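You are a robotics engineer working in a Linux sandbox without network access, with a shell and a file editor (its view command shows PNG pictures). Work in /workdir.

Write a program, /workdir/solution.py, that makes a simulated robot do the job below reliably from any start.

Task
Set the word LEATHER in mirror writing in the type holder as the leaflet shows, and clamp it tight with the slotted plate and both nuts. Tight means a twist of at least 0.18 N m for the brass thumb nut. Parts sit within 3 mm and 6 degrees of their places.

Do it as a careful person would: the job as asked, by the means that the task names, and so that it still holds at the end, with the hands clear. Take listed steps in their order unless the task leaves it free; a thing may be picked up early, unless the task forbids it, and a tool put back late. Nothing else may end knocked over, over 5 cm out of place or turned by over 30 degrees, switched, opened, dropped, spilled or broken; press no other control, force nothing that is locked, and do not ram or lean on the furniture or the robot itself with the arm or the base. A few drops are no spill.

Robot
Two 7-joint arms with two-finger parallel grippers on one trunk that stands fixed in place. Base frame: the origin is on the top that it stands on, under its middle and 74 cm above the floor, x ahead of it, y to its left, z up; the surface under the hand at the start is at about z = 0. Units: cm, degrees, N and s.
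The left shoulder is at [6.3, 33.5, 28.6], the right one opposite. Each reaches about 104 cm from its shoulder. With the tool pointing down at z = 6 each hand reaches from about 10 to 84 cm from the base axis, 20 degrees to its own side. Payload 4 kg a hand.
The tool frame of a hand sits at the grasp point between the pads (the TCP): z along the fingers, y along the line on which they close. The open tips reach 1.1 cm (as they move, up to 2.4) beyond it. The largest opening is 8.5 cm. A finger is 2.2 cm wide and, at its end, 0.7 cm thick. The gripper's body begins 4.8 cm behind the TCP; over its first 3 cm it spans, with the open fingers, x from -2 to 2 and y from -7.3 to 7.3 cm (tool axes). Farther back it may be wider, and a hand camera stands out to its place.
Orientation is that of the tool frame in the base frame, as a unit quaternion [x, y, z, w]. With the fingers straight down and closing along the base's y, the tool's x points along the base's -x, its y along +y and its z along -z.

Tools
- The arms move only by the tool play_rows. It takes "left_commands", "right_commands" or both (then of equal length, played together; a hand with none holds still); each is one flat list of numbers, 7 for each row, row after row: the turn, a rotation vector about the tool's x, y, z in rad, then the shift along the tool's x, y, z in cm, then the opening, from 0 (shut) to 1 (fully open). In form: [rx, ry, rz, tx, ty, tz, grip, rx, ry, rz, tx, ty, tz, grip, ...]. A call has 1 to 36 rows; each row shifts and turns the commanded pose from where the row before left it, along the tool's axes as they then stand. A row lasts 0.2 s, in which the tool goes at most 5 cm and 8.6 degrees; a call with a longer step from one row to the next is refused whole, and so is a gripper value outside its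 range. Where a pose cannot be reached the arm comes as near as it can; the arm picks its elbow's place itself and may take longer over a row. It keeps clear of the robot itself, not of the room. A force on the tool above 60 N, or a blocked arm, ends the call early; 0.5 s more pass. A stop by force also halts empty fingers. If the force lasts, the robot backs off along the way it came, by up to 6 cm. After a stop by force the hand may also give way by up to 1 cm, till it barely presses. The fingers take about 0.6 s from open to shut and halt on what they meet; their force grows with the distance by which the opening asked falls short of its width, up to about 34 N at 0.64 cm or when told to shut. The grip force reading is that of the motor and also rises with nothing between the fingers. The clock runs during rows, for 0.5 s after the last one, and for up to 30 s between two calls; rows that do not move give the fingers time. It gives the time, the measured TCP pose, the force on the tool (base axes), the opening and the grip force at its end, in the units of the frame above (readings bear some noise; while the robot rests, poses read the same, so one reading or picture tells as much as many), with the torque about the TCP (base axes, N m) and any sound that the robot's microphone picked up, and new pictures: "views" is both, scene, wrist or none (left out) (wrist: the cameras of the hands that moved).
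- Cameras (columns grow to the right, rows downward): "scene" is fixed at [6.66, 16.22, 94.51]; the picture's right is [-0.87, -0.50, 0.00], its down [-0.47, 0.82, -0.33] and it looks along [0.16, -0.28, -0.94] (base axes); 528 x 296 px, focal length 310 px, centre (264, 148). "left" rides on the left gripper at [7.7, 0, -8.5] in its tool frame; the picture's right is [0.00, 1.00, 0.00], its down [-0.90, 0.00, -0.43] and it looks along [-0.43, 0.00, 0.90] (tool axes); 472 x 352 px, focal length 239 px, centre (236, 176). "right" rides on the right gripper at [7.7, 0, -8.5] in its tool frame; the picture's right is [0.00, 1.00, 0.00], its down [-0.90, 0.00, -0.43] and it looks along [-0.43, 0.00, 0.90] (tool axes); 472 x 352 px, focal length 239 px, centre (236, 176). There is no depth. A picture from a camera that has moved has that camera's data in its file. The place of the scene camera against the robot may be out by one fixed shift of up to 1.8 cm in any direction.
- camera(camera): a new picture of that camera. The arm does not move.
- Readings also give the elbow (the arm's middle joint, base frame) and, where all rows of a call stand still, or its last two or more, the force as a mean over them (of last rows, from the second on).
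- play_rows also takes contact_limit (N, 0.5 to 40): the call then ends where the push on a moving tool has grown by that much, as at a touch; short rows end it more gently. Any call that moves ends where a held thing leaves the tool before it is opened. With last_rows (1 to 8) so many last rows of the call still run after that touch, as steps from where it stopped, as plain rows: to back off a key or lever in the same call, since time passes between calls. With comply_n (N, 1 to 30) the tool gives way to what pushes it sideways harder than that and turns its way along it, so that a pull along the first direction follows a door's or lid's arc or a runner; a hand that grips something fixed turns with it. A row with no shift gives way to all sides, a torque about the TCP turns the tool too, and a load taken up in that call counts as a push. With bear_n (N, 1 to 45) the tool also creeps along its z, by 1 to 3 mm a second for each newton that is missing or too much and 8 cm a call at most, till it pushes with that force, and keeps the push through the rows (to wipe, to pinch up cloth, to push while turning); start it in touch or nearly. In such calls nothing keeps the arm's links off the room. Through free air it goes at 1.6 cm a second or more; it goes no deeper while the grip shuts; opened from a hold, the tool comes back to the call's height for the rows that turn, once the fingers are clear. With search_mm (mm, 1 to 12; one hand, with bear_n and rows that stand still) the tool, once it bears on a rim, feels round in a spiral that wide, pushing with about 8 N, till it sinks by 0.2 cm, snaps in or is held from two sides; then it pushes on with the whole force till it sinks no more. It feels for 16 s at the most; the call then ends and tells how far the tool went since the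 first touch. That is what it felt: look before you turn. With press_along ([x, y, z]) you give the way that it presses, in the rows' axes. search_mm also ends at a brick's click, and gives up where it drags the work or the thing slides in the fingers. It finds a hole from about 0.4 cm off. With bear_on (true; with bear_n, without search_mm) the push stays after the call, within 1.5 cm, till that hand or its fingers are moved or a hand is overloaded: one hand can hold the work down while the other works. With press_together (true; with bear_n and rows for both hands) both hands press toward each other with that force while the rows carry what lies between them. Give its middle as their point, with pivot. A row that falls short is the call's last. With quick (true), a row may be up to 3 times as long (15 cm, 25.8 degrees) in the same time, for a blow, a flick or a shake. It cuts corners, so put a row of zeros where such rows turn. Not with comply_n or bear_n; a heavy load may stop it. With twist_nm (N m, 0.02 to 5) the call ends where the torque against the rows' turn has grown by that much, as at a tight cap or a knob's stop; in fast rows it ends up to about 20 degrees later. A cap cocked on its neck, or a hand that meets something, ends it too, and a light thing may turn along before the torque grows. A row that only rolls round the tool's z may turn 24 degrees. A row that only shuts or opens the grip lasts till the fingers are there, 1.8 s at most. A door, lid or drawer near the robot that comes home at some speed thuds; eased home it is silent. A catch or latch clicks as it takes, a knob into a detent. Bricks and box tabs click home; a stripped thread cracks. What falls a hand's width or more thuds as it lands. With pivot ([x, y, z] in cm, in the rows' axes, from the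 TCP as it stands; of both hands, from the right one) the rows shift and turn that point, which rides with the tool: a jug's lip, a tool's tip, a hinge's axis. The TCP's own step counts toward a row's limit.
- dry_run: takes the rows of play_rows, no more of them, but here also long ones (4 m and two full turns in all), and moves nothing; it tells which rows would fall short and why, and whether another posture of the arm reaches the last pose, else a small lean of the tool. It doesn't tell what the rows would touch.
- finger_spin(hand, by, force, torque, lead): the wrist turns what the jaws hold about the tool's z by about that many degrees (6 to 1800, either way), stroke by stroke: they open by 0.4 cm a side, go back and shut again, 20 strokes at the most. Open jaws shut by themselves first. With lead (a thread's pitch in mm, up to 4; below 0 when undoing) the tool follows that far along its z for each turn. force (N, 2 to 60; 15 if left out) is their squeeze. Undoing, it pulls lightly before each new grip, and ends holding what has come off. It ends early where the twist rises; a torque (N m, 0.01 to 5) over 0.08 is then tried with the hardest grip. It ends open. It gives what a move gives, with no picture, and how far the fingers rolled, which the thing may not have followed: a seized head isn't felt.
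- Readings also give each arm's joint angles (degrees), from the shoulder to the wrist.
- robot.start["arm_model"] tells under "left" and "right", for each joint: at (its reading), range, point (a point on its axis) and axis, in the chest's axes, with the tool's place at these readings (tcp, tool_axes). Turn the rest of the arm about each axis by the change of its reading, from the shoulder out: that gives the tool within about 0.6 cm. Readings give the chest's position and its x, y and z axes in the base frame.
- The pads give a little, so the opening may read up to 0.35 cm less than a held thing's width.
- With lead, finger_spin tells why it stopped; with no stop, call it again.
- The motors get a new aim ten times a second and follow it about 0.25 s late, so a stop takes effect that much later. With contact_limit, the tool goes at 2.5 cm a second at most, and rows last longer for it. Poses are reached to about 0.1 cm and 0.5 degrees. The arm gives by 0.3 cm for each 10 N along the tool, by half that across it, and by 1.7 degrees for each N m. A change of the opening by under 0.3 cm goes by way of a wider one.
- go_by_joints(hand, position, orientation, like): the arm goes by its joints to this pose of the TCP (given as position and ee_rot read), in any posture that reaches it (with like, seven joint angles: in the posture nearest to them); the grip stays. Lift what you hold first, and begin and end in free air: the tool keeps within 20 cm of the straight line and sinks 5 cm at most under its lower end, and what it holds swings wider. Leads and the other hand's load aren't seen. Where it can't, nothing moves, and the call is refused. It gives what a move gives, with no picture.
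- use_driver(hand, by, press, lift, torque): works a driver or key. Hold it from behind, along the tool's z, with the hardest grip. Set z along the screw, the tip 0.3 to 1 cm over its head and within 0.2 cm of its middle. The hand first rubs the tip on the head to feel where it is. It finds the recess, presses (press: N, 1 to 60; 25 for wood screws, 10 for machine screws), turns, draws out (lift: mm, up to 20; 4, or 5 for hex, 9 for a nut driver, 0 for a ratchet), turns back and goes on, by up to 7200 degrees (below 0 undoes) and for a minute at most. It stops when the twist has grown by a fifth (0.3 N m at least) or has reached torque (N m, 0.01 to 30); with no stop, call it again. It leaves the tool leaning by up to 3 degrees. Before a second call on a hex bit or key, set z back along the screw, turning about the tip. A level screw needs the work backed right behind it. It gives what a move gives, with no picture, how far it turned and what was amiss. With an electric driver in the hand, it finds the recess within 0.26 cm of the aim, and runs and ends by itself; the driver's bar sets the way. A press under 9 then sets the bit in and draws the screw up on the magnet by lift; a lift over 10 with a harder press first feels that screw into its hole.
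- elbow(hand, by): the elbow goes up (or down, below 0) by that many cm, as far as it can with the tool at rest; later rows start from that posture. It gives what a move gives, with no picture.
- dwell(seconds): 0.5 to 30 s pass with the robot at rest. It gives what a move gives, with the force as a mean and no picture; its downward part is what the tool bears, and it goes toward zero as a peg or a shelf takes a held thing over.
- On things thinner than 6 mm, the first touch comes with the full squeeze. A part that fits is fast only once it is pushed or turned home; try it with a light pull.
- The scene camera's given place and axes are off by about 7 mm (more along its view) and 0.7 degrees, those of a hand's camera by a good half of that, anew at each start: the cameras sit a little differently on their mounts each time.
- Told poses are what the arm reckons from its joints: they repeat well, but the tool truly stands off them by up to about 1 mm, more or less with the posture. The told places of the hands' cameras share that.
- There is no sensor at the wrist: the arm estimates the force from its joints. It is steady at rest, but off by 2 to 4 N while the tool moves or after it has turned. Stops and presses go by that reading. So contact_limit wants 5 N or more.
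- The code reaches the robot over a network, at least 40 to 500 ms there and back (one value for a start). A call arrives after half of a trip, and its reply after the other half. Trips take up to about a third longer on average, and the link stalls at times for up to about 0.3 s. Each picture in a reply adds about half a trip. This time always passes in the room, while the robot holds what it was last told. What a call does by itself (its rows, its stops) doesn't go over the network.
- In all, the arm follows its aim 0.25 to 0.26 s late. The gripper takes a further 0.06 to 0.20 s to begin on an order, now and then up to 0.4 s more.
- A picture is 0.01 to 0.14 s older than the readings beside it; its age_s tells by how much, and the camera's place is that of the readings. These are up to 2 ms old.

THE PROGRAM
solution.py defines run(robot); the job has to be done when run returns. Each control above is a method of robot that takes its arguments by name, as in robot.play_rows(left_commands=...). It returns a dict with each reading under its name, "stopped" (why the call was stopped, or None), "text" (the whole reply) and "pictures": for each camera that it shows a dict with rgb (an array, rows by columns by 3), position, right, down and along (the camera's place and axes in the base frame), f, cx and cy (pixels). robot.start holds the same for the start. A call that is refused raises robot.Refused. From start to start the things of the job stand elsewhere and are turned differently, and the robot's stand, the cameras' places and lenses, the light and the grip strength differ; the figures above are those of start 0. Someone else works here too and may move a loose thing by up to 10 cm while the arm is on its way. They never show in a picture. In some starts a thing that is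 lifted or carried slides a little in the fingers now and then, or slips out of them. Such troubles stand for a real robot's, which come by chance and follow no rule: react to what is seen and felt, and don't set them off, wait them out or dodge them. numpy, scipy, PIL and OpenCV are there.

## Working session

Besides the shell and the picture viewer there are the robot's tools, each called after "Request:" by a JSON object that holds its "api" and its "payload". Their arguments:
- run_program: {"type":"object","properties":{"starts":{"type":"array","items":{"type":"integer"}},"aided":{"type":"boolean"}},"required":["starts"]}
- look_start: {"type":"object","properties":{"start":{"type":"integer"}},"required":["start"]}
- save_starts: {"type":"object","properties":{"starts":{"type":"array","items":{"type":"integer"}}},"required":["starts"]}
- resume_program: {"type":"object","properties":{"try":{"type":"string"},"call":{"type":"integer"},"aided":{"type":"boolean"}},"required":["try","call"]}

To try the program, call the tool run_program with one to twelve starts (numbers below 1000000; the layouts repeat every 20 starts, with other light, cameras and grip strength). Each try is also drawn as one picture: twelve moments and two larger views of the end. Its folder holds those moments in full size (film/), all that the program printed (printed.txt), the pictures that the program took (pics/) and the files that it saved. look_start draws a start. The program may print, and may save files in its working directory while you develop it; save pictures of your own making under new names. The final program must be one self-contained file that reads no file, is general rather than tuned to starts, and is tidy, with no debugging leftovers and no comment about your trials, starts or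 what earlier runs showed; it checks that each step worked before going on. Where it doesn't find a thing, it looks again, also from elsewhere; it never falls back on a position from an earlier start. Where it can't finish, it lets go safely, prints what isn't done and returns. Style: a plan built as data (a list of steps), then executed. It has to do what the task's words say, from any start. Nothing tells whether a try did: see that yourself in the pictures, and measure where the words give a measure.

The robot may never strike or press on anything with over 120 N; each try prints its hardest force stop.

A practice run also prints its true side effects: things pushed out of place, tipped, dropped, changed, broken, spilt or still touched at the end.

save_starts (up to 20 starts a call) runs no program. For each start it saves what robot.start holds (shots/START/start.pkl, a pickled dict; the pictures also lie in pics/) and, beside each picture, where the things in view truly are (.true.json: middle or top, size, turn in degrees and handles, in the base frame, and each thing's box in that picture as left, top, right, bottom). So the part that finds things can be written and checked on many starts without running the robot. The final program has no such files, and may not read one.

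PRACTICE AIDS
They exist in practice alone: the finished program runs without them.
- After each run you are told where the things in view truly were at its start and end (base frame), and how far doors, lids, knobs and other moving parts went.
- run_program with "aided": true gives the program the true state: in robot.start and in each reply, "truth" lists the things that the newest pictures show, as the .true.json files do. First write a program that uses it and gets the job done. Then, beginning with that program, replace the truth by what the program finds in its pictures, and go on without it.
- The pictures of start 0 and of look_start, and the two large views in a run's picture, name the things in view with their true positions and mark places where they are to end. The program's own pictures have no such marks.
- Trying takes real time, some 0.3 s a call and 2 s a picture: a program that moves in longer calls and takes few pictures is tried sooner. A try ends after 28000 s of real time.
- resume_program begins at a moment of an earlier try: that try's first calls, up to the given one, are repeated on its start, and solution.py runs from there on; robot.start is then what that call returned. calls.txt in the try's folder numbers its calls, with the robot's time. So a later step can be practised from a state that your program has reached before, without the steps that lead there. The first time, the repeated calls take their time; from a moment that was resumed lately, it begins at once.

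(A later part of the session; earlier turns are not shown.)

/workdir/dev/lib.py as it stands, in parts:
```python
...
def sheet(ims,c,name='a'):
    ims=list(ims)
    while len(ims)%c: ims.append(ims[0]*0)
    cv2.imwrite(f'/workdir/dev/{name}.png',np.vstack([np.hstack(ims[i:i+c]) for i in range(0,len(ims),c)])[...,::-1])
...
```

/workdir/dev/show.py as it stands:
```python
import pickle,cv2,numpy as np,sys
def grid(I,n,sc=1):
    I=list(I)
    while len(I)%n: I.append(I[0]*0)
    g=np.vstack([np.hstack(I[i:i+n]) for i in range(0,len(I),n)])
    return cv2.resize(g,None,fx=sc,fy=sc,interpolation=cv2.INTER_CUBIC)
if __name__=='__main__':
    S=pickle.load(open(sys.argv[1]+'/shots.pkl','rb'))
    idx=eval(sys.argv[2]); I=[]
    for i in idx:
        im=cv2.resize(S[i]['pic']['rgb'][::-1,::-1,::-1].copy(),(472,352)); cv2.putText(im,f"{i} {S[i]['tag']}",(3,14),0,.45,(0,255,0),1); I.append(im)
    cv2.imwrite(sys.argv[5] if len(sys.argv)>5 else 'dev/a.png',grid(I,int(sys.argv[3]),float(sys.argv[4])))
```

Request:
{"api": "run_program", "payload": {"starts": [303,304,307,308,312,313,317,318,319,310,311,314]}}

```text
start 303: the program ran to its end; ended at 1149 s after 411 calls; force stops 0; side effects: none; picture: runs/027_start303/film.png
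truly, at the start (base frame, cm): letter l type middle [28.3, -13.7, 1.4], turned 95.0 degrees; letter e type middle [23.1, -5.2, 1.4], turned 87.0 degrees; letter a type middle [49.1, -8.6, 1.4], turned -174.0 degrees; letter t type middle [37.1, 18.2, 1.4], turned -108.0 degrees; letter h type middle [48.9, 15.3, 1.4], turned -5.0 degrees; letter e type middle [33.7, 13.5, 1.4], turned -3.0 degrees; letter r type middle [18.0, 4.4, 1.4], turned 15.0 degrees; slotted plate middle [37.2, 25.8, 1.7], turned -16.0 degrees; brass thumb nut middle [30.6, -19.1, 0.6], turned -123.0 degrees; brass thumb nut middle [15.1, -7.3, 0.6], turned 121.0 degrees; letter m type middle [44.2, 6.7, 2.0], turned -90.0 degrees; leaflet middle [61.8, 2.1, 13.3], turned -90.0 degrees; type board middle [41.5, 4.5, 0.5], turned -90.0 degrees; letter v type middle [38.8, 0.1, 2.0], turned -90.0 degrees; plate rest middle [37.2, 25.8, 0.7], turned -106.0 degrees; white stiffener frame middle [34.0, 43.7, 1.5], turned 0.0 degrees
truly, at the end (base frame, cm): letter l type middle [30.0, 0.0, 3.0], turned -91.0 degrees; letter e type middle [30.0, 1.2, 3.0], turned -91.0 degrees; letter a type middle [30.0, 2.7, 3.0], turned -91.0 degrees; letter t type middle [30.0, 4.3, 3.0], turned -90.0 degrees; letter h type middle [30.0, 5.8, 3.0], turned -90.0 degrees; letter e type middle [30.0, 7.3, 3.0], turned -90.0 degrees; letter r type middle [30.0, 8.7, 3.0], turned -89.0 degrees; slotted plate middle [30.0, 4.6, 2.5], turned -90.0 degrees; brass thumb nut middle [30.0, 13.1, 3.3], turned 64.0 degrees; brass thumb nut middle [30.0, -4.1, 3.3], turned -40.0 degrees
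LEATHER is set and clamped.

start 304: the program ran to its end; ended at 1511 s after 640 calls; force stops 0; side effects: none; picture: runs/027_start304/film.png
truly, at the start (base frame, cm): letter l type middle [13.9, -6.8, 1.4], turned 80.0 degrees; letter e type middle [23.2, -2.3, 1.4], turned 20.0 degrees; letter a type middle [49.3, 2.6, 1.4], turned -163.0 degrees; letter t type middle [33.4, -29.0, 1.4], turned 13.0 degrees; letter h type middle [32.8, -23.1, 1.4], turned -6.0 degrees; letter e type middle [32.9, 8.0, 0.7], turned 16.0 degrees; letter r type middle [33.9, 24.1, 1.4], turned 12.0 degrees; slotted plate middle [36.7, 14.2, 1.7], turned 1.0 degrees; brass thumb nut middle [21.5, -7.9, 0.6], turned 6.0 degrees; brass thumb nut middle [48.2, -20.6, 0.6], turned 145.0 degrees; leaflet middle [62.1, -6.6, 13.3], turned -89.0 degrees; letter v type middle [38.8, -9.9, 2.0], turned -90.0 degrees; letter m type middle [44.2, -3.3, 2.0], turned -90.0 degrees; type board middle [41.5, -5.5, 0.5], turned -90.0 degrees; plate rest middle [36.7, 14.2, 0.7], turned -89.0 degrees; white stiffener frame middle [34.0, 33.7, 1.5], turned 0.0 degrees
truly, at the end (base frame, cm): letter l type middle [30.0, -10.0, 3.0], turned -90.0 degrees; letter e type middle [30.0, -8.8, 3.0], turned -90.0 degrees; letter a type middle [30.0, -7.3, 3.0], turned -90.0 degrees; letter t type middle [30.0, -5.7, 3.0], turned -90.0 degrees; letter h type middle [30.0, -4.2, 3.0], turned -90.0 degrees; letter e type middle [30.0, -2.8, 3.0], turned -90.0 degrees; letter r type middle [30.0, -1.2, 3.0], turned -90.0 degrees; slotted plate middle [30.0, -5.5, 2.5], turned -90.0 degrees; brass thumb nut middle [30.0, -14.1, 3.3], turned -107.0 degrees; brass thumb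 nut middle [30.0, 3.1, 3.3], turned 164.0 degrees
Trying to set the A type: the E is no longer where it was
Trying to set the A type: the A slipped out of the fingers
Trying to set the A type: the H slipped out of the fingers
Trying to set the A type: the A slipped out of the fingers
LEATHER is set and clamped.

start 307: the program ran to its end; ended at 1235 s after 454 calls; force stops 0; side effects: none; picture: runs/027_start307/film.png
truly, at the start (base frame, cm): letter l type middle [29.0, -16.5, 1.4], turned -132.0 degrees; letter e type middle [37.3, 30.7, 1.4], turned -138.0 degrees; letter a type middle [12.8, 1.7, 1.4], turned -11.0 degrees; letter t type middle [27.7, -11.8, 1.4], turned -40.0 degrees; letter h type middle [37.4, -11.8, 1.4], turned -54.0 degrees; letter e type middle [38.5, 17.8, 1.4], turned 9.0 degrees; letter r type middle [11.8, 7.4, 1.4], turned 90.0 degrees; slotted plate middle [25.6, 21.3, 1.7], turned -10.0 degrees; brass thumb nut middle [12.8, -12.8, 0.6], turned -8.0 degrees; brass thumb nut middle [3.6, -10.6, 0.6], turned -4.0 degrees; leaflet middle [50.9, 4.5, 13.3], turned -90.0 degrees; letter m type middle [34.2, 6.7, 2.0], turned -90.0 degrees; type board middle [31.5, 4.5, 0.5], turned -90.0 degrees; letter v type middle [28.8, 0.1, 2.0], turned -90.0 degrees; plate rest middle [25.6, 21.3, 0.7], turned -100.0 degrees
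truly, at the end (base frame, cm): letter l type middle [20.0, 0.0, 3.0], turned -90.0 degrees; letter a type middle [20.0, 2.8, 3.0], turned -90.0 degrees; letter t type middle [20.0, 4.3, 3.0], turned -90.0 degrees; letter h type middle [20.0, 5.8, 3.0], turned -90.0 degrees; letter e type middle [20.0, 1.3, 3.0], turned -90.0 degrees; letter r type middle [20.0, 8.7, 3.0], turned -90.0 degrees; slotted plate middle [20.0, 4.4, 2.5], turned 89.0 degrees; brass thumb nut middle [20.0, -4.1, 3.3], turned -148.0 degrees; brass thumb nut middle [20.0, 13.1, 3.3], turned -49.0 degrees
LEATHER is set and clamped.

start 308: the program ran to its end; ended at 1229 s after 460 calls; force stops 0; side effects: none; picture: runs/027_start308/film.png
truly, at the start (base frame, cm): letter l type middle [34.2, 6.0, 1.4], turned 101.0 degrees; letter e type middle [25.9, 19.5, 1.4], turned 53.0 degrees; letter a type middle [48.1, -9.6, 1.4], turned -145.0 degrees; letter t type middle [40.3, -23.1, 1.4], turned 36.0 degrees; letter h type middle [18.5, -13.1, 1.4], turned -147.0 degrees; letter e type middle [28.7, -12.9, 1.4], turned -88.0 degrees; letter r type middle [24.5, -15.4, 1.4], turned 100.0 degrees; slotted plate middle [36.4, 24.8, 1.7], turned 3.0 degrees; brass thumb nut middle [46.2, -21.1, 0.6], turned -26.0 degrees; brass thumb nut middle [38.9, -10.3, 0.6], turned -149.0 degrees; leaflet middle [60.9, 4.5, 13.3], turned -90.0 degrees; letter m type middle [44.2, 6.7, 2.0], turned -90.0 degrees; letter v type middle [38.8, 0.1, 2.0], turned -90.0 degrees; type board middle [41.5, 4.5, 0.5], turned -90.0 degrees; plate rest middle [36.4, 24.8, 0.7], turned -87.0 degrees
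truly, at the end (base frame, cm): letter l type middle [30.0, 0.0, 3.0], turned -90.0 degrees; letter e type middle [30.0, 7.3, 3.0], turned -90.0 degrees; letter a type middle [30.0, 2.7, 3.0], turned -90.0 degrees; letter t type middle [30.0, 4.3, 3.0], turned -90.0 degrees; letter h type middle [30.0, 5.8, 3.0], turned -90.0 degrees; letter e type middle [30.0, 1.2, 3.0], turned -90.0 degrees; letter r type middle [30.0, 8.9, 3.0], turned -90.0 degrees; slotted plate middle [29.9, 4.5, 2.5], turned -90.0 degrees; brass thumb nut middle [30.0, 13.1, 3.3], turned 178.0 degrees; brass thumb nut middle [30.0, -4.1, 3.3], turned -12.0 degrees
LEATHER is set and clamped.

start 312: the program ran to its end; ended at 1461 s after 496 calls; force stops 0; side effects: none; picture: runs/027_start312/film.png
truly, at the start (base frame, cm): letter l type middle [22.6, 18.9, 1.4], turned -176.0 degrees; letter e type middle [40.1, 32.1, 1.4], turned 150.0 degrees; letter a type middle [34.0, -0.1, 1.4], turned -102.0 degrees; letter t type middle [48.0, 15.0, 1.4], turned -112.0 degrees; letter h type middle [32.5, 16.4, 1.6], turned 121.0 degrees; letter e type middle [34.4, 6.2, 1.4], turned -56.0 degrees; letter r type middle [17.7, 6.7, 1.4], turned 91.0 degrees; slotted plate middle [35.8, 24.8, 1.7], turned -11.0 degrees; brass thumb nut middle [28.8, -20.9, 0.6], turned 86.0 degrees; brass thumb nut middle [14.2, -3.7, 0.6], turned 147.0 degrees; plate rest middle [35.8, 24.8, 0.7], turned -101.0 degrees; leaflet middle [61.4, 7.4, 13.3], turned -88.0 degrees; letter m type middle [44.2, 6.7, 2.0], turned -90.0 degrees; white stiffener frame middle [34.0, 43.7, 1.5], turned 0.0 degrees; type board middle [41.5, 4.5, 0.5], turned -90.0 degrees; letter v type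 middle [38.8, 0.1, 2.0], turned -90.0 degrees
truly, at the end (base frame, cm): letter l type middle [30.0, 0.0, 3.0], turned -90.0 degrees; letter e type middle [30.0, 7.3, 3.0], turned -90.0 degrees; letter a type middle [30.0, 2.7, 3.0], turned -90.0 degrees; letter t type middle [30.0, 4.3, 3.0], turned -90.0 degrees; letter h type middle [30.0, 5.9, 3.0], turned -90.0 degrees; letter e type middle [30.0, 1.2, 3.0], turned -90.0 degrees; letter r type middle [30.0, 8.8, 3.0], turned -90.0 degrees; slotted plate middle [30.0, 4.5, 2.5], turned -90.0 degrees; brass thumb nut middle [30.0, 13.1, 3.3], turned -72.0 degrees; brass thumb nut middle [30.0, -4.1, 3.3], turned 4.0 degrees
LEATHER is set and clamped.

start 313: the program ran to its end; ended at 1230 s after 453 calls; force stops 0; side effects: none; picture: runs/027_start313/film.png
truly, at the start (base frame, cm): letter l type middle [34.0, -1.2, 1.4], turned 156.0 degrees; letter e type middle [46.8, 21.5, 1.4], turned 57.0 degrees; letter a type middle [22.8, -8.7, 1.4], turned 166.0 degrees; letter t type middle [32.4, 31.2, 1.4], turned 169.0 degrees; letter h type middle [27.0, -23.6, 1.4], turned -15.0 degrees; letter e type middle [38.1, -12.5, 1.4], turned -152.0 degrees; letter r type middle [22.9, 9.9, 1.4], turned 91.0 degrees; slotted plate middle [30.7, 21.9, 1.7], turned 4.0 degrees; brass thumb nut middle [23.4, -1.8, 0.6], turned -114.0 degrees; brass thumb nut middle [29.0, -13.9, 0.6], turned -176.0 degrees; letter m type middle [44.2, 6.7, 2.0], turned -90.0 degrees; type board middle [41.5, 4.5, 0.5], turned -90.0 degrees; letter v type middle [38.8, 0.1, 2.0], turned -90.0 degrees; leaflet middle [60.1, -5.5, 13.3], turned -86.0 degrees; plate rest middle [30.7, 21.9, 0.7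], turned -86.0 degrees; white stiffener frame middle [34.0, 43.7, 1.5], turned 0.0 degrees
truly, at the end (base frame, cm): letter l type middle [30.0, 0.0, 3.0], turned -90.0 degrees; letter e type middle [30.0, 7.3, 3.0], turned -90.0 degrees; letter a type middle [29.9, 2.8, 3.0], turned -90.0 degrees; letter t type middle [29.9, 4.3, 3.0], turned -90.0 degrees; letter h type middle [29.9, 5.8, 3.0], turned 90.0 degrees; letter e type middle [30.0, 1.3, 3.0], turned -90.0 degrees; letter r type middle [30.0, 8.7, 3.0], turned -90.0 degrees; slotted plate middle [30.0, 4.5, 2.5], turned 90.0 degrees; brass thumb nut middle [30.0, -4.1, 3.3], turned -161.0 degrees; brass thumb nut middle [30.0, 13.1, 3.3], turned 118.0 degrees
Trying to set the R type: the R slipped out of the fingers
LEATHER is set and clamped.

start 317: the program ran to its end; ended at 1434 s after 507 calls; force stops 0; side effects: none; picture: runs/027_start317/film.png
truly, at the start (base frame, cm): letter l type middle [13.1, -2.3, 1.4], turned 32.0 degrees; letter e type middle [32.6, 21.4, 1.4], turned 63.0 degrees; letter a type middle [20.5, -24.7, 1.4], turned -135.0 degrees; letter t type middle [7.6, 10.5, 1.4], turned -11.0 degrees; letter h type middle [40.2, -15.6, 1.4], turned -17.0 degrees; letter e type middle [28.2, 29.0, 1.4], turned 119.0 degrees; letter r type middle [33.3, -10.1, 1.4], turned -127.0 degrees; slotted plate middle [17.4, 22.3, 1.7], turned 9.0 degrees; brass thumb nut middle [9.0, -14.1, 0.6], turned -114.0 degrees; brass thumb nut middle [30.2, -14.8, 0.6], turned 17.0 degrees; leaflet middle [50.9, 9.6, 13.3], turned -89.0 degrees; letter m type middle [34.2, 6.7, 2.0], turned -90.0 degrees; type board middle [31.5, 4.5, 0.5], turned -90.0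 degrees; letter v type middle [28.8, 0.1, 2.0], turned -90.0 degrees
truly, at the end (base frame, cm): letter l type middle [20.0, 0.0, 3.0], turned -90.0 degrees; letter e type middle [20.0, 1.2, 3.0], turned -90.0 degrees; letter a type middle [19.9, 2.7, 3.0], turned -90.0 degrees; letter t type middle [19.9, 4.3, 3.0], turned -90.0 degrees; letter h type middle [20.0, 5.8, 3.0], turned -90.0 degrees; letter e type middle [20.0, 7.2, 3.0], turned -90.0 degrees; letter r type middle [20.0, 8.8, 3.0], turned -90.0 degrees; slotted plate middle [20.0, 4.5, 2.5], turned 90.0 degrees; brass thumb nut middle [20.0, 13.1, 3.3], turned -154.0 degrees; brass thumb nut middle [20.0, -4.1, 3.3], turned 7.0 degrees
Trying to set the R type: the R is no longer where it was
LEATHER is set and clamped.

start 318: the program ran to its end; ended at 1400 s after 511 calls; force stops 0; side effects: none; picture: runs/027_start318/film.png
truly, at the start (base frame, cm): letter a type middle [33.8, -11.3, 1.4], turned -173.0 degrees; letter t type middle [22.0, -14.6, 1.4], turned 166.0 degrees; letter h type middle [26.1, -17.0, 1.4], turned 50.0 degrees; letter e type middle [29.6, -12.7, 1.4], turned 83.0 degrees; letter r type middle [6.6, 7.7, 1.4], turned -38.0 degrees; slotted plate middle [25.4, 23.4, 1.7], turned -17.0 degrees; brass thumb nut middle [34.6, -25.4, 0.6], turned -162.0 degrees; brass thumb nut middle [27.7, -26.7, 0.6], turned -112.0 degrees; leaflet middle [50.6, 5.6, 13.3], turned -89.0 degrees; letter m type middle [34.2, 6.7, 2.0], turned -90.0 degrees; letter v type middle [28.8, 0.1, 2.0], turned -90.0 degrees; type board middle [31.5, 4.5, 0.5], turned -90.0 degrees
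truly, at the end (base frame, cm): letter a type middle [20.0, 2.8, 3.0], turned -90.0 degrees; slotted plate middle [19.9, 4.5, 2.5], turned 90.0 degrees; brass thumb nut middle [20.0, -4.1, 3.3], turned -159.0 degrees; brass thumb nut middle [20.0, 13.1, 3.3], turned -152.0 degrees
Trying to set the R type: the R is no longer where it was
LEATHER is set and clamped.

start 319: the program ran to its end; ended at 1296 s after 471 calls; force stops 0; side effects: none; picture: runs/027_start319/film.png
truly, at the start (base frame, cm): letter l type middle [47.6, 30.9, 1.4], turned -23.0 degrees; letter e type middle [16.8, 14.5, 1.4], turned 135.0 degrees; letter a type middle [21.7, 0.6, 1.4], turned -80.0 degrees; letter t type middle [42.8, -16.5, 1.4], turned -68.0 degrees; letter h type middle [29.5, -22.1, 1.4], turned 30.0 degrees; letter e type middle [34.9, 0.3, 1.4], turned -17.0 degrees; letter r type middle [34.2, 9.9, 1.4], turned -31.0 degrees; slotted plate middle [35.1, 24.7, 1.7], turned 4.0 degrees; brass thumb nut middle [40.9, -10.3, 0.6], turned 128.0 degrees; brass thumb nut middle [36.0, -17.4, 0.6], turned 31.0 degrees; letter v type middle [38.8, 0.1, 2.0], turned -90.0 degrees; leaflet middle [60.3, 6.0, 13.3], turned -91.0 degrees; type board middle [41.5, 4.5, 0.5], turned -90.0 degrees; letter m type middle [44.2, 6.7, 2.0], turned -90.0 degrees; plate rest middle [35.1, 24.7, 0.7], turned -86.0 degrees; white stiffener frame middle [34.0, 43.7, 1.5], turned 0.0 degrees
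truly, at the end (base frame, cm): letter l type middle [30.0, 0.0, 3.0], turned -90.0 degrees; letter e type middle [30.0, 7.4, 3.0], turned -90.0 degrees; letter a type middle [30.0, 2.7, 3.0], turned -90.0 degrees; letter t type middle [30.0, 4.3, 3.0], turned -90.0 degrees; letter h type middle [30.0, 5.8, 3.0], turned 90.0 degrees; letter e type middle [30.0, 1.2, 3.0], turned -90.0 degrees; letter r type middle [30.0, 8.9, 3.0], turned -90.0 degrees; slotted plate middle [30.0, 4.5, 2.5], turned 90.0 degrees; brass thumb nut middle [30.0, -4.1, 3.3], turned 16.0 degrees; brass thumb nut middle [30.0, 13.1, 3.3], turned -55.0 degrees
Trying to set the E type: the E slipped out of the fingers
LEATHER is set and clamped.

start 310: the program ran to its end; ended at 1236 s after 455 calls; force stops 0; side effects: none; picture: runs/027_start310/film.png
truly, at the start (base frame, cm): letter l type middle [39.6, 34.2, 1.4], turned 92.0 degrees; letter e type middle [38.2, -23.4, 1.4], turned 133.0 degrees; letter a type middle [21.4, -20.4, 1.4], turned -86.0 degrees; letter t type middle [18.7, 11.2, 1.4], turned -91.0 degrees; letter h type middle [35.8, 29.9, 1.4], turned -25.0 degrees; letter e type middle [35.6, -12.8, 1.4], turned -55.0 degrees; letter r type middle [26.1, 29.9, 1.4], turned -156.0 degrees; slotted plate middle [38.9, 22.2, 1.7], turned -1.0 degrees; brass thumb nut middle [20.8, 0.8, 0.6], turned 144.0 degrees; brass thumb nut middle [22.3, 5.8, 0.6], turned -178.0 degrees; letter v type middle [38.8, 0.1, 2.0], turned -90.0 degrees; letter m type middle [44.2, 6.7, 2.0], turned -90.0 degrees; type board middle [41.5, 4.5, 0.5], turned -90.0 degrees; leaflet middle [63.4, 71.5, 13.3], turned -90.0 degrees; leaflet middle [62.6,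 -0.1, 13.3], turned -90.0 degrees; black zip middle [34.0, 50.3, 1.7], turned 0.0 degrees
truly, at the end (base frame, cm): letter l type middle [30.0, 0.0, 3.0], turned -90.0 degrees; letter e type middle [30.0, 7.2, 3.0], turned -90.0 degrees; letter a type middle [30.0, 2.7, 3.0], turned -90.0 degrees; letter t type middle [30.0, 4.3, 3.0], turned -90.0 degrees; letter h type middle [30.0, 5.8, 3.0], turned 90.0 degrees; letter e type middle [30.0, 1.2, 3.0], turned -90.0 degrees; letter r type middle [30.0, 8.9, 3.0], turned -90.0 degrees; slotted plate middle [30.0, 4.5, 2.5], turned 90.0 degrees; brass thumb nut middle [30.0, 13.1, 3.3], turned 75.0 degrees; brass thumb nut middle [30.0, -4.1, 3.3], turned 80.0 degrees
Trying to set the R type: the fingers did not close on the R
LEATHER is set and clamped.

start 311: the program ran to its end; ended at 1668 s after 683 calls; force stops 0; side effects: none; picture: runs/027_start311/film.png
truly, at the start (base frame, cm): letter l type middle [39.9, 6.9, 2.0], turned -96.0 degrees; letter e type middle [17.5, -8.8, 1.4], turned 13.0 degrees; letter a type middle [23.5, 3.1, 1.4], turned 136.0 degrees; letter t type middle [35.9, -8.1, 1.4], turned 1.0 degrees; letter h type middle [20.9, -1.7, 1.4], turned 168.0 degrees; letter e type middle [41.0, -14.7, 1.4], turned -149.0 degrees; letter r type middle [42.0, -19.3, 1.4], turned -95.0 degrees; slotted plate middle [30.9, 29.1, 1.7], turned -19.0 degrees; brass thumb nut middle [26.1, -12.6, 0.6], turned 64.0 degrees; brass thumb nut middle [32.3, -13.8, 0.6], turned 1.0 degrees; letter m type middle [45.5, 8.3, 2.0], turned -96.0 degrees; type board middle [42.6, 6.3, 0.5], turned -96.0 degrees; letter v type middle [39.5, 2.2, 2.0], turned -96.0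 degrees; leaflet middle [60.8, -0.4, 13.3], turned -88.0 degrees; plate rest middle [30.9, 29.1, 0.7], turned -109.0 degrees; white stiffener frame middle [34.0, 43.7, 1.5], turned 0.0 degrees
truly, at the end (base frame, cm): letter l type middle [30.0, 0.0, 3.0], turned -90.0 degrees; letter e type middle [30.0, 1.2, 3.0], turned -90.0 degrees; letter a type middle [30.0, 2.7, 3.0], turned -90.0 degrees; letter t type middle [30.0, 4.3, 3.0], turned -90.0 degrees; letter h type middle [30.0, 5.8, 3.0], turned -90.0 degrees; letter e type middle [30.0, 7.3, 3.0], turned -90.0 degrees; letter r type middle [30.0, 8.7, 3.0], turned -90.0 degrees; slotted plate middle [30.0, 4.4, 2.5], turned 90.0 degrees; brass thumb nut middle [30.0, 13.1, 3.3], turned -98.0 degrees; brass thumb nut middle [30.0, -4.1, 3.3], turned -28.0 degrees
Trying to set the L type: the L slipped out of the fingers
Trying to set the T type: the T slipped out of the fingers
Trying to set the T type: the E slipped out of the fingers
Trying to lay on the slotted plate: the plate slipped out of the fingers
Trying to start the left nut: the nut is no longer where it was
LEATHER is set and clamped.

start 314: the program ran to its end; ended at 1295 s after 464 calls; force stops 0; side effects: none; picture: runs/027_start314/film.png
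truly, at the start (base frame, cm): letter l type middle [33.7, 2.2, 1.4], turned 131.0 degrees; letter e type middle [23.1, -0.4, 1.4], turned 175.0 degrees; letter a type middle [23.1, 12.8, 1.4], turned -66.0 degrees; letter t type middle [15.9, 4.7, 1.4], turned 170.0 degrees; letter h type middle [44.6, -10.4, 1.4], turned -22.0 degrees; letter e type middle [24.3, -17.9, 1.4], turned 45.0 degrees; letter r type middle [26.3, -11.8, 1.4], turned -21.0 degrees; slotted plate middle [38.9, 26.6, 1.7], turned 2.0 degrees; brass thumb nut middle [30.5, -11.7, 0.6], turned -99.0 degrees; brass thumb nut middle [40.0, -11.7, 0.6], turned -158.0 degrees; leaflet middle [61.2, 11.4, 13.3], turned -91.0 degrees; letter v type middle [38.8, 0.1, 2.0], turned -90.0 degrees; letter m type middle [44.2, 6.7, 2.0], turned -90.0 degrees; type board middle [41.5, 4.5, 0.5], turned -90.0 degrees; plate rest middle [38.9, 26.6, 0.7], turned -88.0 degrees
truly, at the end (base frame, cm): letter l type middle [30.0, 0.0, 3.0], turned -90.0 degrees; letter e type middle [30.0, 1.2, 3.0], turned -90.0 degrees; letter a type middle [30.0, 2.7, 3.0], turned -90.0 degrees; letter t type middle [30.0, 4.3, 3.0], turned -90.0 degrees; letter h type middle [30.0, 5.8, 3.0], turned 90.0 degrees; letter e type middle [30.0, 7.2, 3.0], turned -90.0 degrees; letter r type middle [30.0, 8.7, 3.0], turned -90.0 degrees; slotted plate middle [29.9, 4.5, 2.5], turned -90.0 degrees; brass thumb nut middle [30.0, -4.1, 3.3], turned 23.0 degrees; brass thumb nut middle [30.0, 13.1, 3.3], turned 35.0 degrees
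Trying to set the A type: the A is no longer where it was
LEATHER is set and clamped.
```

```bash
cd /workdir/dev; cat ends.py; python ends.py 027; grep -v "slipped out" /tmp/fa.txt /tmp/fb.txt -h | cut -c1-120
```

```text
from lib import *
import os
ims=[]
for d in sorted(glob.glob(f'/workdir/runs/{sys.argv[1]}_*')):
    f=sorted(glob.glob(d+'/pics/*.png'),key=lambda f:int(os.path.basename(f).split('_')[0]))[-1]
    j=json.load(open(f[:-3]+'json')); im=cv2.imread(f)[...,::-1].astype(np.float32)
    st=int(d.split('start')[-1]); b=([t['centre'] for t in start_truth(st) if t['name']=='type board']+[np.add(t['centre'],(-2.7,-2.2,0)) for t in start_truth(st) if t['name']=='letter m type']+[(41.5,4.5)])[0]
    H=np.array([round((b[0]-11.5)/5)*5,round((b[1]+.5)/5)*5-.5,4.4])
    g=grid(12,3.6,.04); P=H+np.dstack([-g[...,1],-g[...,0],g[...,2]])-j['position']
    px=np.dstack([P@j['right'],P@j['down']])/(P@j['along'])[...,None]*j['f']+(j['cx'],j['cy'])
    o=sample(im,px).astype(np.uint8).copy(); cv2.putText(o,str(st),(3,14),0,.5,(255,0,255),1); ims.append(o)
sheet(ims,2)
== 24
LEATHER is set and clamped.
sim 1704 real 162 calls 836 pics 191 grabs 24 hits 2
Traceback (most recent call last):
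  File "/workdir/src/d_arm.py", line 155, in swing
    if go(goal, joints) or norm((goal - self.measured())[:3, 3]) > 0.4:
       ~~^^^^^^^^^^^^^^
  File "/workdir/src/d_arm.py", line 150, in go
    return self.call("go_by_joints", hand=self.hand, position=pose[:3, 3].tolist(),
           ~~~~~~~~~^^^^^^^^^^^^^^^^^^^^^^^^^^^^^^^^^^^^^^^^^^^^^^^^^^^^^^^^^^^^^^^
  File "/workdir/src/d_arm.py", line 101, in call
    self.reply = getattr(self.robot, name)(**arguments)
                 ~~~~~~~~~~~~~~~~~~~~~~~~~^^^^^^^^^^^^^
  File "/workdir/src/z_log.py", line 58, in call
    if len(_LOG['calls']) > _LOG.get('limit', 1000): raise SystemError('call limit')
                                                     ^^^^^^^^^^^^^^^^^^^^^^^^^^^^^^^
SystemError: call limit
== 38
sim 2028 real 216 calls 1001 pics 222 grabs 29 hits 1
== 39
LEATHER is set and clamped.
sim 1686 real 232 calls 859 pics 197 grabs 25 hits 5
== 40
LEATHER is set and clamped.
sim 1549 real 134 calls 746 pics 173 grabs 21 hits 3
== 41
LEATHER is set and clamped.
sim 1672 real 166 calls 855 pics 203 grabs 24 hits 3
Traceback (most recent call last):
  File "/workdir/src/d_arm.py", line 155, in swing
    if go(goal, joints) or norm((goal - self.measured())[:3, 3]) > 0.4:
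       ~~^^^^^^^^^^^^^^
  File "/workdir/src/d_arm.py", line 150, in go
    return self.call("go_by_joints", hand=self.hand, position=pose[:3, 3].tolist(),
           ~~~~~~~~~^^^^^^^^^^^^^^^^^^^^^^^^^^^^^^^^^^^^^^^^^^^^^^^^^^^^^^^^^^^^^^^
  File "/workdir/src/d_arm.py", line 101, in call
    self.reply = getattr(self.robot, name)(**arguments)
                 ~~~~~~~~~~~~~~~~~~~~~~~~~^^^^^^^^^^^^^
  File "/workdir/src/z_log.py", line 58, in call
    if len(_LOG['calls']) > _LOG.get('limit', 1000): raise SystemError('call limit')
                                                     ^^^^^^^^^^^^^^^^^^^^^^^^^^^^^^^
SystemError: call limit
== 42
Trying to start the left nut: no nut is to be seen
sim 1942 real 120 calls 1001 pics 232 grabs 29 hits 2
== 43
LEATHER is set and clamped.
sim 1693 real 164 calls 862 pics 199 grabs 26 hits 3
== 44
LEATHER is set and clamped.
sim 1727 real 111 calls 876 pics 202 grabs 26 hits 3
== 45
LEATHER is set and clamped.
sim 1723 real 151 calls 862 pics 196 grabs 25 hits 3
== 46
Trying to start the left nut: no nut is to be seen
LEATHER is set and clamped.
sim 1722 real 93 calls 848 pics 199 grabs 24 hits 4
== 60
Trying to set the E type: the E is no longer where it was
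LEATHER is set and clamped.
sim 1289 real 63 calls 609 pics 152 grabs 16 hits 2
== 61
Trying to lay on the slotted plate: the fingers did not close on the plate
Trying to lay on the slotted plate: the fingers did not close on the plate
LEATHER is set and clamped.
sim 1472 real 134 calls 738 pics 175 grabs 21 hits 2
== 62
LEATHER is set and clamped.
sim 1292 real 89 calls 626 pics 157 grabs 18 hits 2
== 63
Trying to set the E type: the E is no longer where it was
LEATHER is set and clamped.
sim 1325 real 100 calls 634 pics 159 grabs 18 hits 1
== 64
Trying to set the E type: the E is no longer where it was
LEATHER is set and clamped.
sim 1170 real 88 calls 555 pics 140 grabs 15 hits 1
== 65
Trying to set the E type: the E is no longer where it was
LEATHER is set and clamped.
sim 1344 real 122 calls 643 pics 156 grabs 18 hits 2
== 66
Trying to set the A type: the fingers did not close on the E
LEATHER is set and clamped.
sim 1597 real 131 calls 768 pics 188 grabs 21 hits 5
== 67
Trying to set the E type: the E is no longer where it was
LEATHER is set and clamped.
sim 1467 real 120 calls 721 pics 172 grabs 20 hits 2
== 68
Trying to set the L type: the L is no longer where it was
LEATHER is set and clamped.
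sim 1427 real 96 calls 709 pics 182 grabs 20 hits 2
== 69
Trying to set the E type: the E is no longer where it was
LEATHER is set and clamped.
sim 1367 real 86 calls 667 pics 162 grabs 19 hits 2
== 70
Trying to set the E type: the E is no longer where it was
LEATHER is set and clamped.
sim 1386 real 75 calls 627 pics 156 grabs 16 hits 2
== 71
Trying to set the L type: the L is no longer where it was
LEATHER is set and clamped.
sim 1315 real 76 calls 652 pics 165 grabs 18 hits 2
== 72
Trying to set the H type: the fingers did not close on the H
LEATHER is set and clamped.
sim 1506 real 87 calls 744 pics 174 grabs 23 hits 1
== 73
LEATHER is set and clamped.
sim 1258 real 63 calls 582 pics 144 grabs 16 hits 3
== 74
Trying to set the L type: the L is no longer where it was
LEATHER is set and clamped.
sim 1404 real 76 calls 685 pics 166 grabs 19 hits 2
== 75
LEATHER is set and clamped.
sim 1326 real 67 calls 638 pics 156 grabs 17 hits 2
== 76
Trying to set the E type: the E is no longer where it was
LEATHER is set and clamped.
sim 1301 real 69 calls 627 pics 161 grabs 16 hits 3
```

View /workdir/dev/a.png

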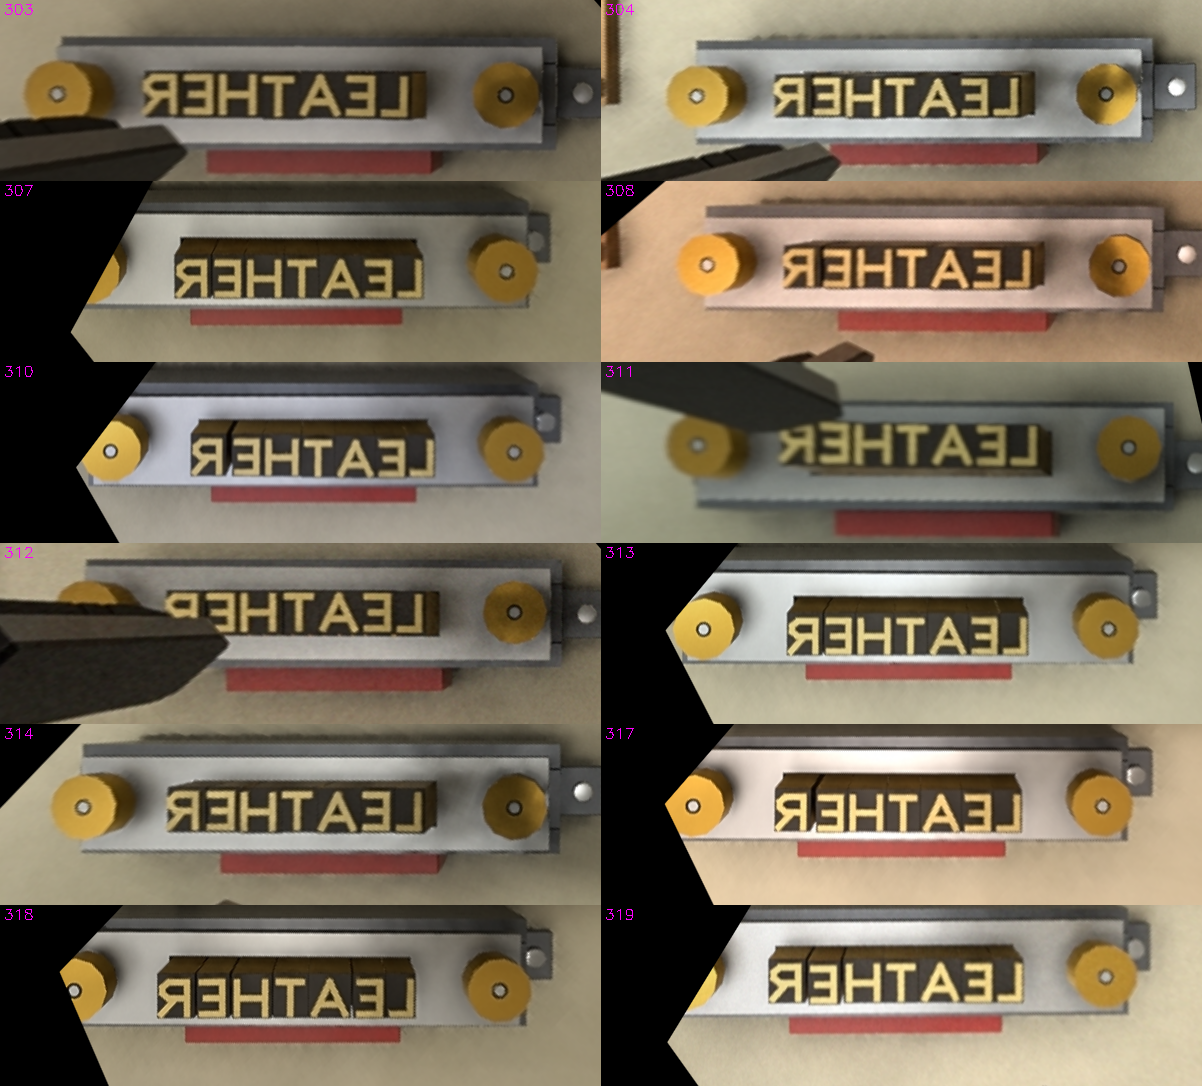

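```bash
cd /workdir/runs; ls 027_start310; head -5 027_start310/calls.txt | cut -c1-300; for d in 027_*; do echo $d $(grep -c "rose to the torque" $d/calls.txt); done; cat 027_*/calls.txt | sed 's/[-0-9.]\+/#/g' | cut -c1-170 | sort | uniq -c | sort -rn | head -30
```

```text
calls.txt
film
film.png
pics
printed.txt
solution.py
1 8.0 s go_by_joints
2 15.5 s go_by_joints
3 18.0 s go_by_joints
4 20.4 s go_by_joints
5 22.8 s go_by_joints
027_start303 0
027_start304 0
027_start307 0
027_start308 0
027_start310 0
027_start311 0
027_start312 0
027_start313 0
027_start314 0
027_start317 0
027_start318 0
027_start319 0
   3924 # # s play_rows
   1946 # # s go_by_joints
    135 # # s finger_spin
```

```bash
cd /workdir/runs; cat ../dev/pics.py; ls 027_start310/pics | grep png | tr '\n' ' '; cat 027_start310/printed.txt
```

```text
from lib import *
import PIL.Image as I
d=glob.glob(f'/workdir/runs/{sys.argv[1]}')[0]
start,calls,cams=pickle.load(open(d+'/calls.pkl','rb'))
ims=[]
for i in eval(sys.argv[2]):
    im=list(calls[i][2]['pictures'].values())[0]['rgb'].copy(); cv2.putText(im,str(i),(3,14),0,.5,(255,0,255),1); ims.append(im)
c=int(sys.argv[3]) if len(sys.argv)>3 else 3
while len(ims)%c: ims.append(ims[0]*0)
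I.fromarray(np.vstack([np.hstack(ims[i:i+c]) for i in range(0,len(ims),c)])).save('/workdir/dev/a.png')
000_left.png 000_right.png 000_scene.png 010_left.png 013_left.png 021_left.png 024_left.png 027_left.png 030_left.png 032_left.png 035_left.png 038_left.png 041_left.png 043_left.png 056_right.png 059_right.png 062_right.png 065_right.png 067_right.png 070_right.png 073_right.png 075_right.png 078_right.png 084_left.png 086_left.png 091_left.png 095_left.png 101_left.png 111_left.png 113_left.png 116_left.png 118_left.png 122_left.png 126_left.png 133_left.png 144_left.png 146_left.png 148_left.png 150_left.png 157_left.png 160_left.png 166_left.png 175_left.png 178_left.png 187_right.png 189_right.png 193_right.png 196_right.png 203_right.png 212_right.png 215_right.png 220_left.png 222_left.png 226_left.png 230_left.png 234_left.png 244_left.png 246_left.png 248_left.png 250_left.png 255_left.png 258_left.png 265_left.png 275_left.png 277_left.png 283_right.png 286_right.png 290_right.png 298_right.png 300_right.png 302_right.png 305_right.png 309_right.png 312_right.png 320_right.png 328_right.png 330_right.png 332_right.png 335_right.png 337_right.png 339_right.png 341_right.png 343_right.png 347_right.png 351_right.png 355_right.png 364_right.png 366_right.png 368_right.png 370_right.png 375_right.png 378_right.png 384_right.png 394_right.png 396_right.png 398_right.png 400_right.png 404_right.png 407_right.png 414_right.png 424_right.png 426_right.png 430_right.png 438_right.png 446_right.png 452_right.png 459_right.png 468_right.png 477_right.png 484_right.png 490_right.png 497_right.png 499_right.png 501_right.png 503_right.png 505_right.png 507_right.png Trying to set the R type: the fingers did not close on the R
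LEATHER is set and clamped.
```

View /workdir/runs/027_start304/film.png

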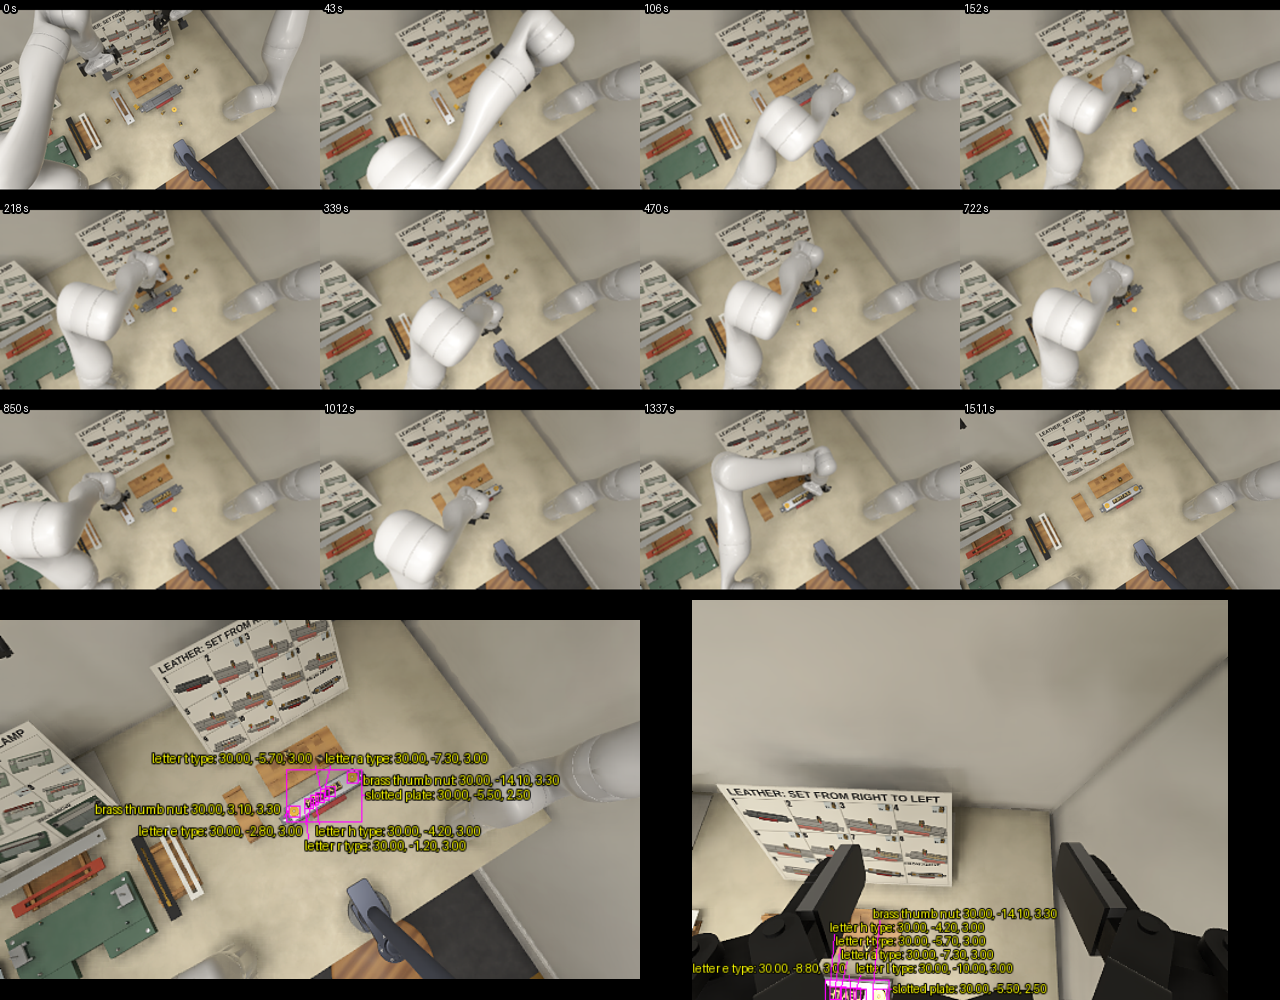

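```bash
cd /workdir/dev; cat > t33.py <<'E'
from lib import *
ims=[]
for n in (283,286,290,298,300,302):
    im=cv2.imread(f'/workdir/runs/027_start310/pics/{n}_right.png')[...,::-1].copy(); cv2.putText(im,str(n),(3,14),0,.5,(255,0,255),1); ims.append(im)
sheet(ims,3)
E
python t33.py
```

```text
(no output)
```

View /workdir/dev/a.png

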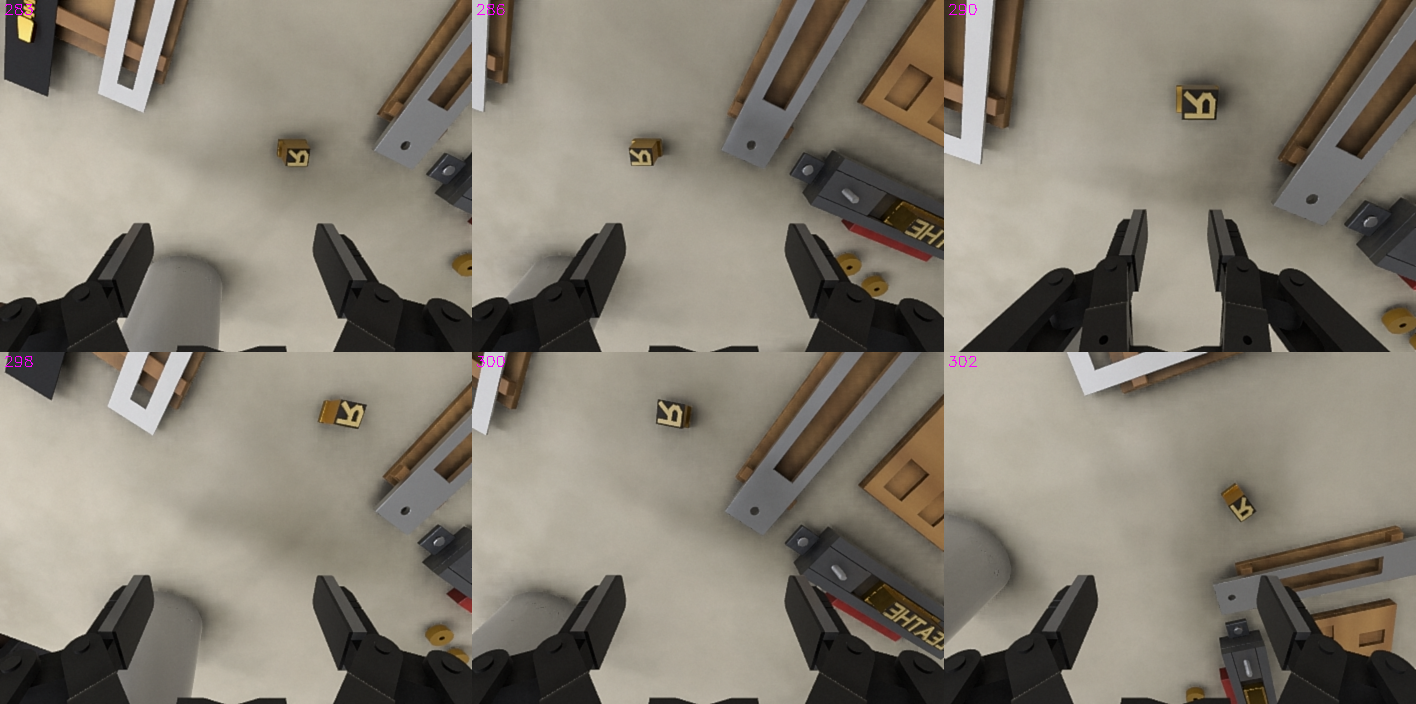

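```bash
cd /workdir; pkill -f fake.py; cmp solution.py /tmp/final_v4a.py && echo same; wc -l solution.py; ls; ls dev | head -50
```

```text
same
1986 solution.py
dev
pics
runs
shots
solution.py
src
start0
a.png
b.png
base0.py
base1.py
build.sh
c.png
cal004.pkl
cal007.pkl
calib.py
calls.py
cams007.pkl
ends.py
exp1.py
fake.py
fallen.py
glyphs.pkl
hem.py
lay.py
leaf.py
lib.py
m0.png
m1.png
met.py
mont.py
nuts.py
pics.py
plates.py
resume.py
show.py
slides.py
slips.py
spins.py
swings.py
t1.py
t10.py
t11.py
t12.py
t13.py
t14.py
t15.py
t16.py
t17.py
t18.py
t19.py
t2.py
t20.py
t21.py
t22.py
t23.py
t24.py
```

```bash
cd /workdir; grep -n -i -E "open\(|pickle|imwrite|\.save|truth|trial|start [0-9]|debug|TODO" solution.py | head -20; sed -n 1,80p solution.py; cat dev/ends.py
```

```text
"""Set LEATHER in mirror writing in the type holder; clamp it with the plate and both nuts.

Units are cm and degrees. A pose is a 4 x 4 matrix. The holder's frame has X along the word
toward its first letter, Y away from the red bar and Z up; a type that is set has the same axes.
A doubt tells how far a pose may be out: three shifts, then three turns, in the pose's own axes.

The steps are listed in PLAN, near the end. Each is checked by sight or by feel before the next.
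"""
from collections import Counter
from contextlib import suppress
from copy import copy
from dataclasses import dataclass
from functools import cached_property, lru_cache
from itertools import combinations, product
from operator import itemgetter

import cv2
import numpy as np
from numpy.linalg import inv, norm
from scipy.sparse.csgraph import dijkstra
from scipy.spatial.transform import Rotation


# ------------------------------------------------------------------------------- geometry

def turn(x=0, y=0, z=0):
    """The pose that is turned by this rotation vector."""
    pose = np.eye(4)
    pose[:3, :3] = cv2.Rodrigues(np.radians([x, y, z]))[0]
    return pose


def shift(x=0, y=0, z=0):
    pose = np.eye(4)
    pose[:3, 3] = x, y, z
    return pose


def nudge(six):
    return shift(*six[:3]) @ turn(*six[3:6])


def flat(x, y, z=0, yaw=0):
    return shift(x, y, z) @ turn(z=yaw)


def angles(pose):
    return Rotation.from_matrix(pose[:3, :3]).as_rotvec(degrees=True)


def wrap(angle, period=360):
    return (angle + period / 2) % period - period / 2


def heading(pose):
    return np.degrees(np.arctan2(pose[1, 0], pose[0, 0]))


def lean(pose):
    return np.degrees(np.arccos(np.clip(pose[2, 2], -1, 1)))


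def levelled(pose):
    """The pose without a slope or a height that is too small to tell from pictures."""
    if abs(pose[2, 0]) > 0.02 or lean(pose) > 5:
        return pose
    return flat(*pose[:2, 3], pose[2, 3] * (pose[2, 3] > 0.25), heading(pose))


def put(pose, points):
    """Points given in the pose's frame, in the frame that the pose is given in."""
    return np.asarray(points, float) @ pose[:3, :3].T + pose[:3, 3]


def apart(a, b):
    """The level distance between two points."""
    return norm(np.asarray(a)[:2] - np.asarray(b)[:2])


SIGNS = np.array(list(product((-1, 1), repeat=3)), float)
from lib import *
import os
ims=[]
for d in sorted(glob.glob(f'/workdir/runs/{sys.argv[1]}_*')):
    f=sorted(glob.glob(d+'/pics/*.png'),key=lambda f:int(os.path.basename(f).split('_')[0]))[-1]
    j=json.load(open(f[:-3]+'json')); im=cv2.imread(f)[...,::-1].astype(np.float32)
    st=int(d.split('start')[-1]); b=([t['centre'] for t in start_truth(st) if t['name']=='type board']+[np.add(t['centre'],(-2.7,-2.2,0)) for t in start_truth(st) if t['name']=='letter m type']+[(41.5,4.5)])[0]
    H=np.array([round((b[0]-11.5)/5)*5,round((b[1]+.5)/5)*5-.5,4.4])
    g=grid(12,3.6,.04); P=H+np.dstack([-g[...,1],-g[...,0],g[...,2]])-j['position']
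    px=np.dstack([P@j['right'],P@j['down']])/(P@j['along'])[...,None]*j['f']+(j['cx'],j['cy'])
    o=sample(im,px).astype(np.uint8).copy(); cv2.putText(o,str(st),(3,14),0,.5,(255,0,255),1); ims.append(o)
sheet(ims,2)
```

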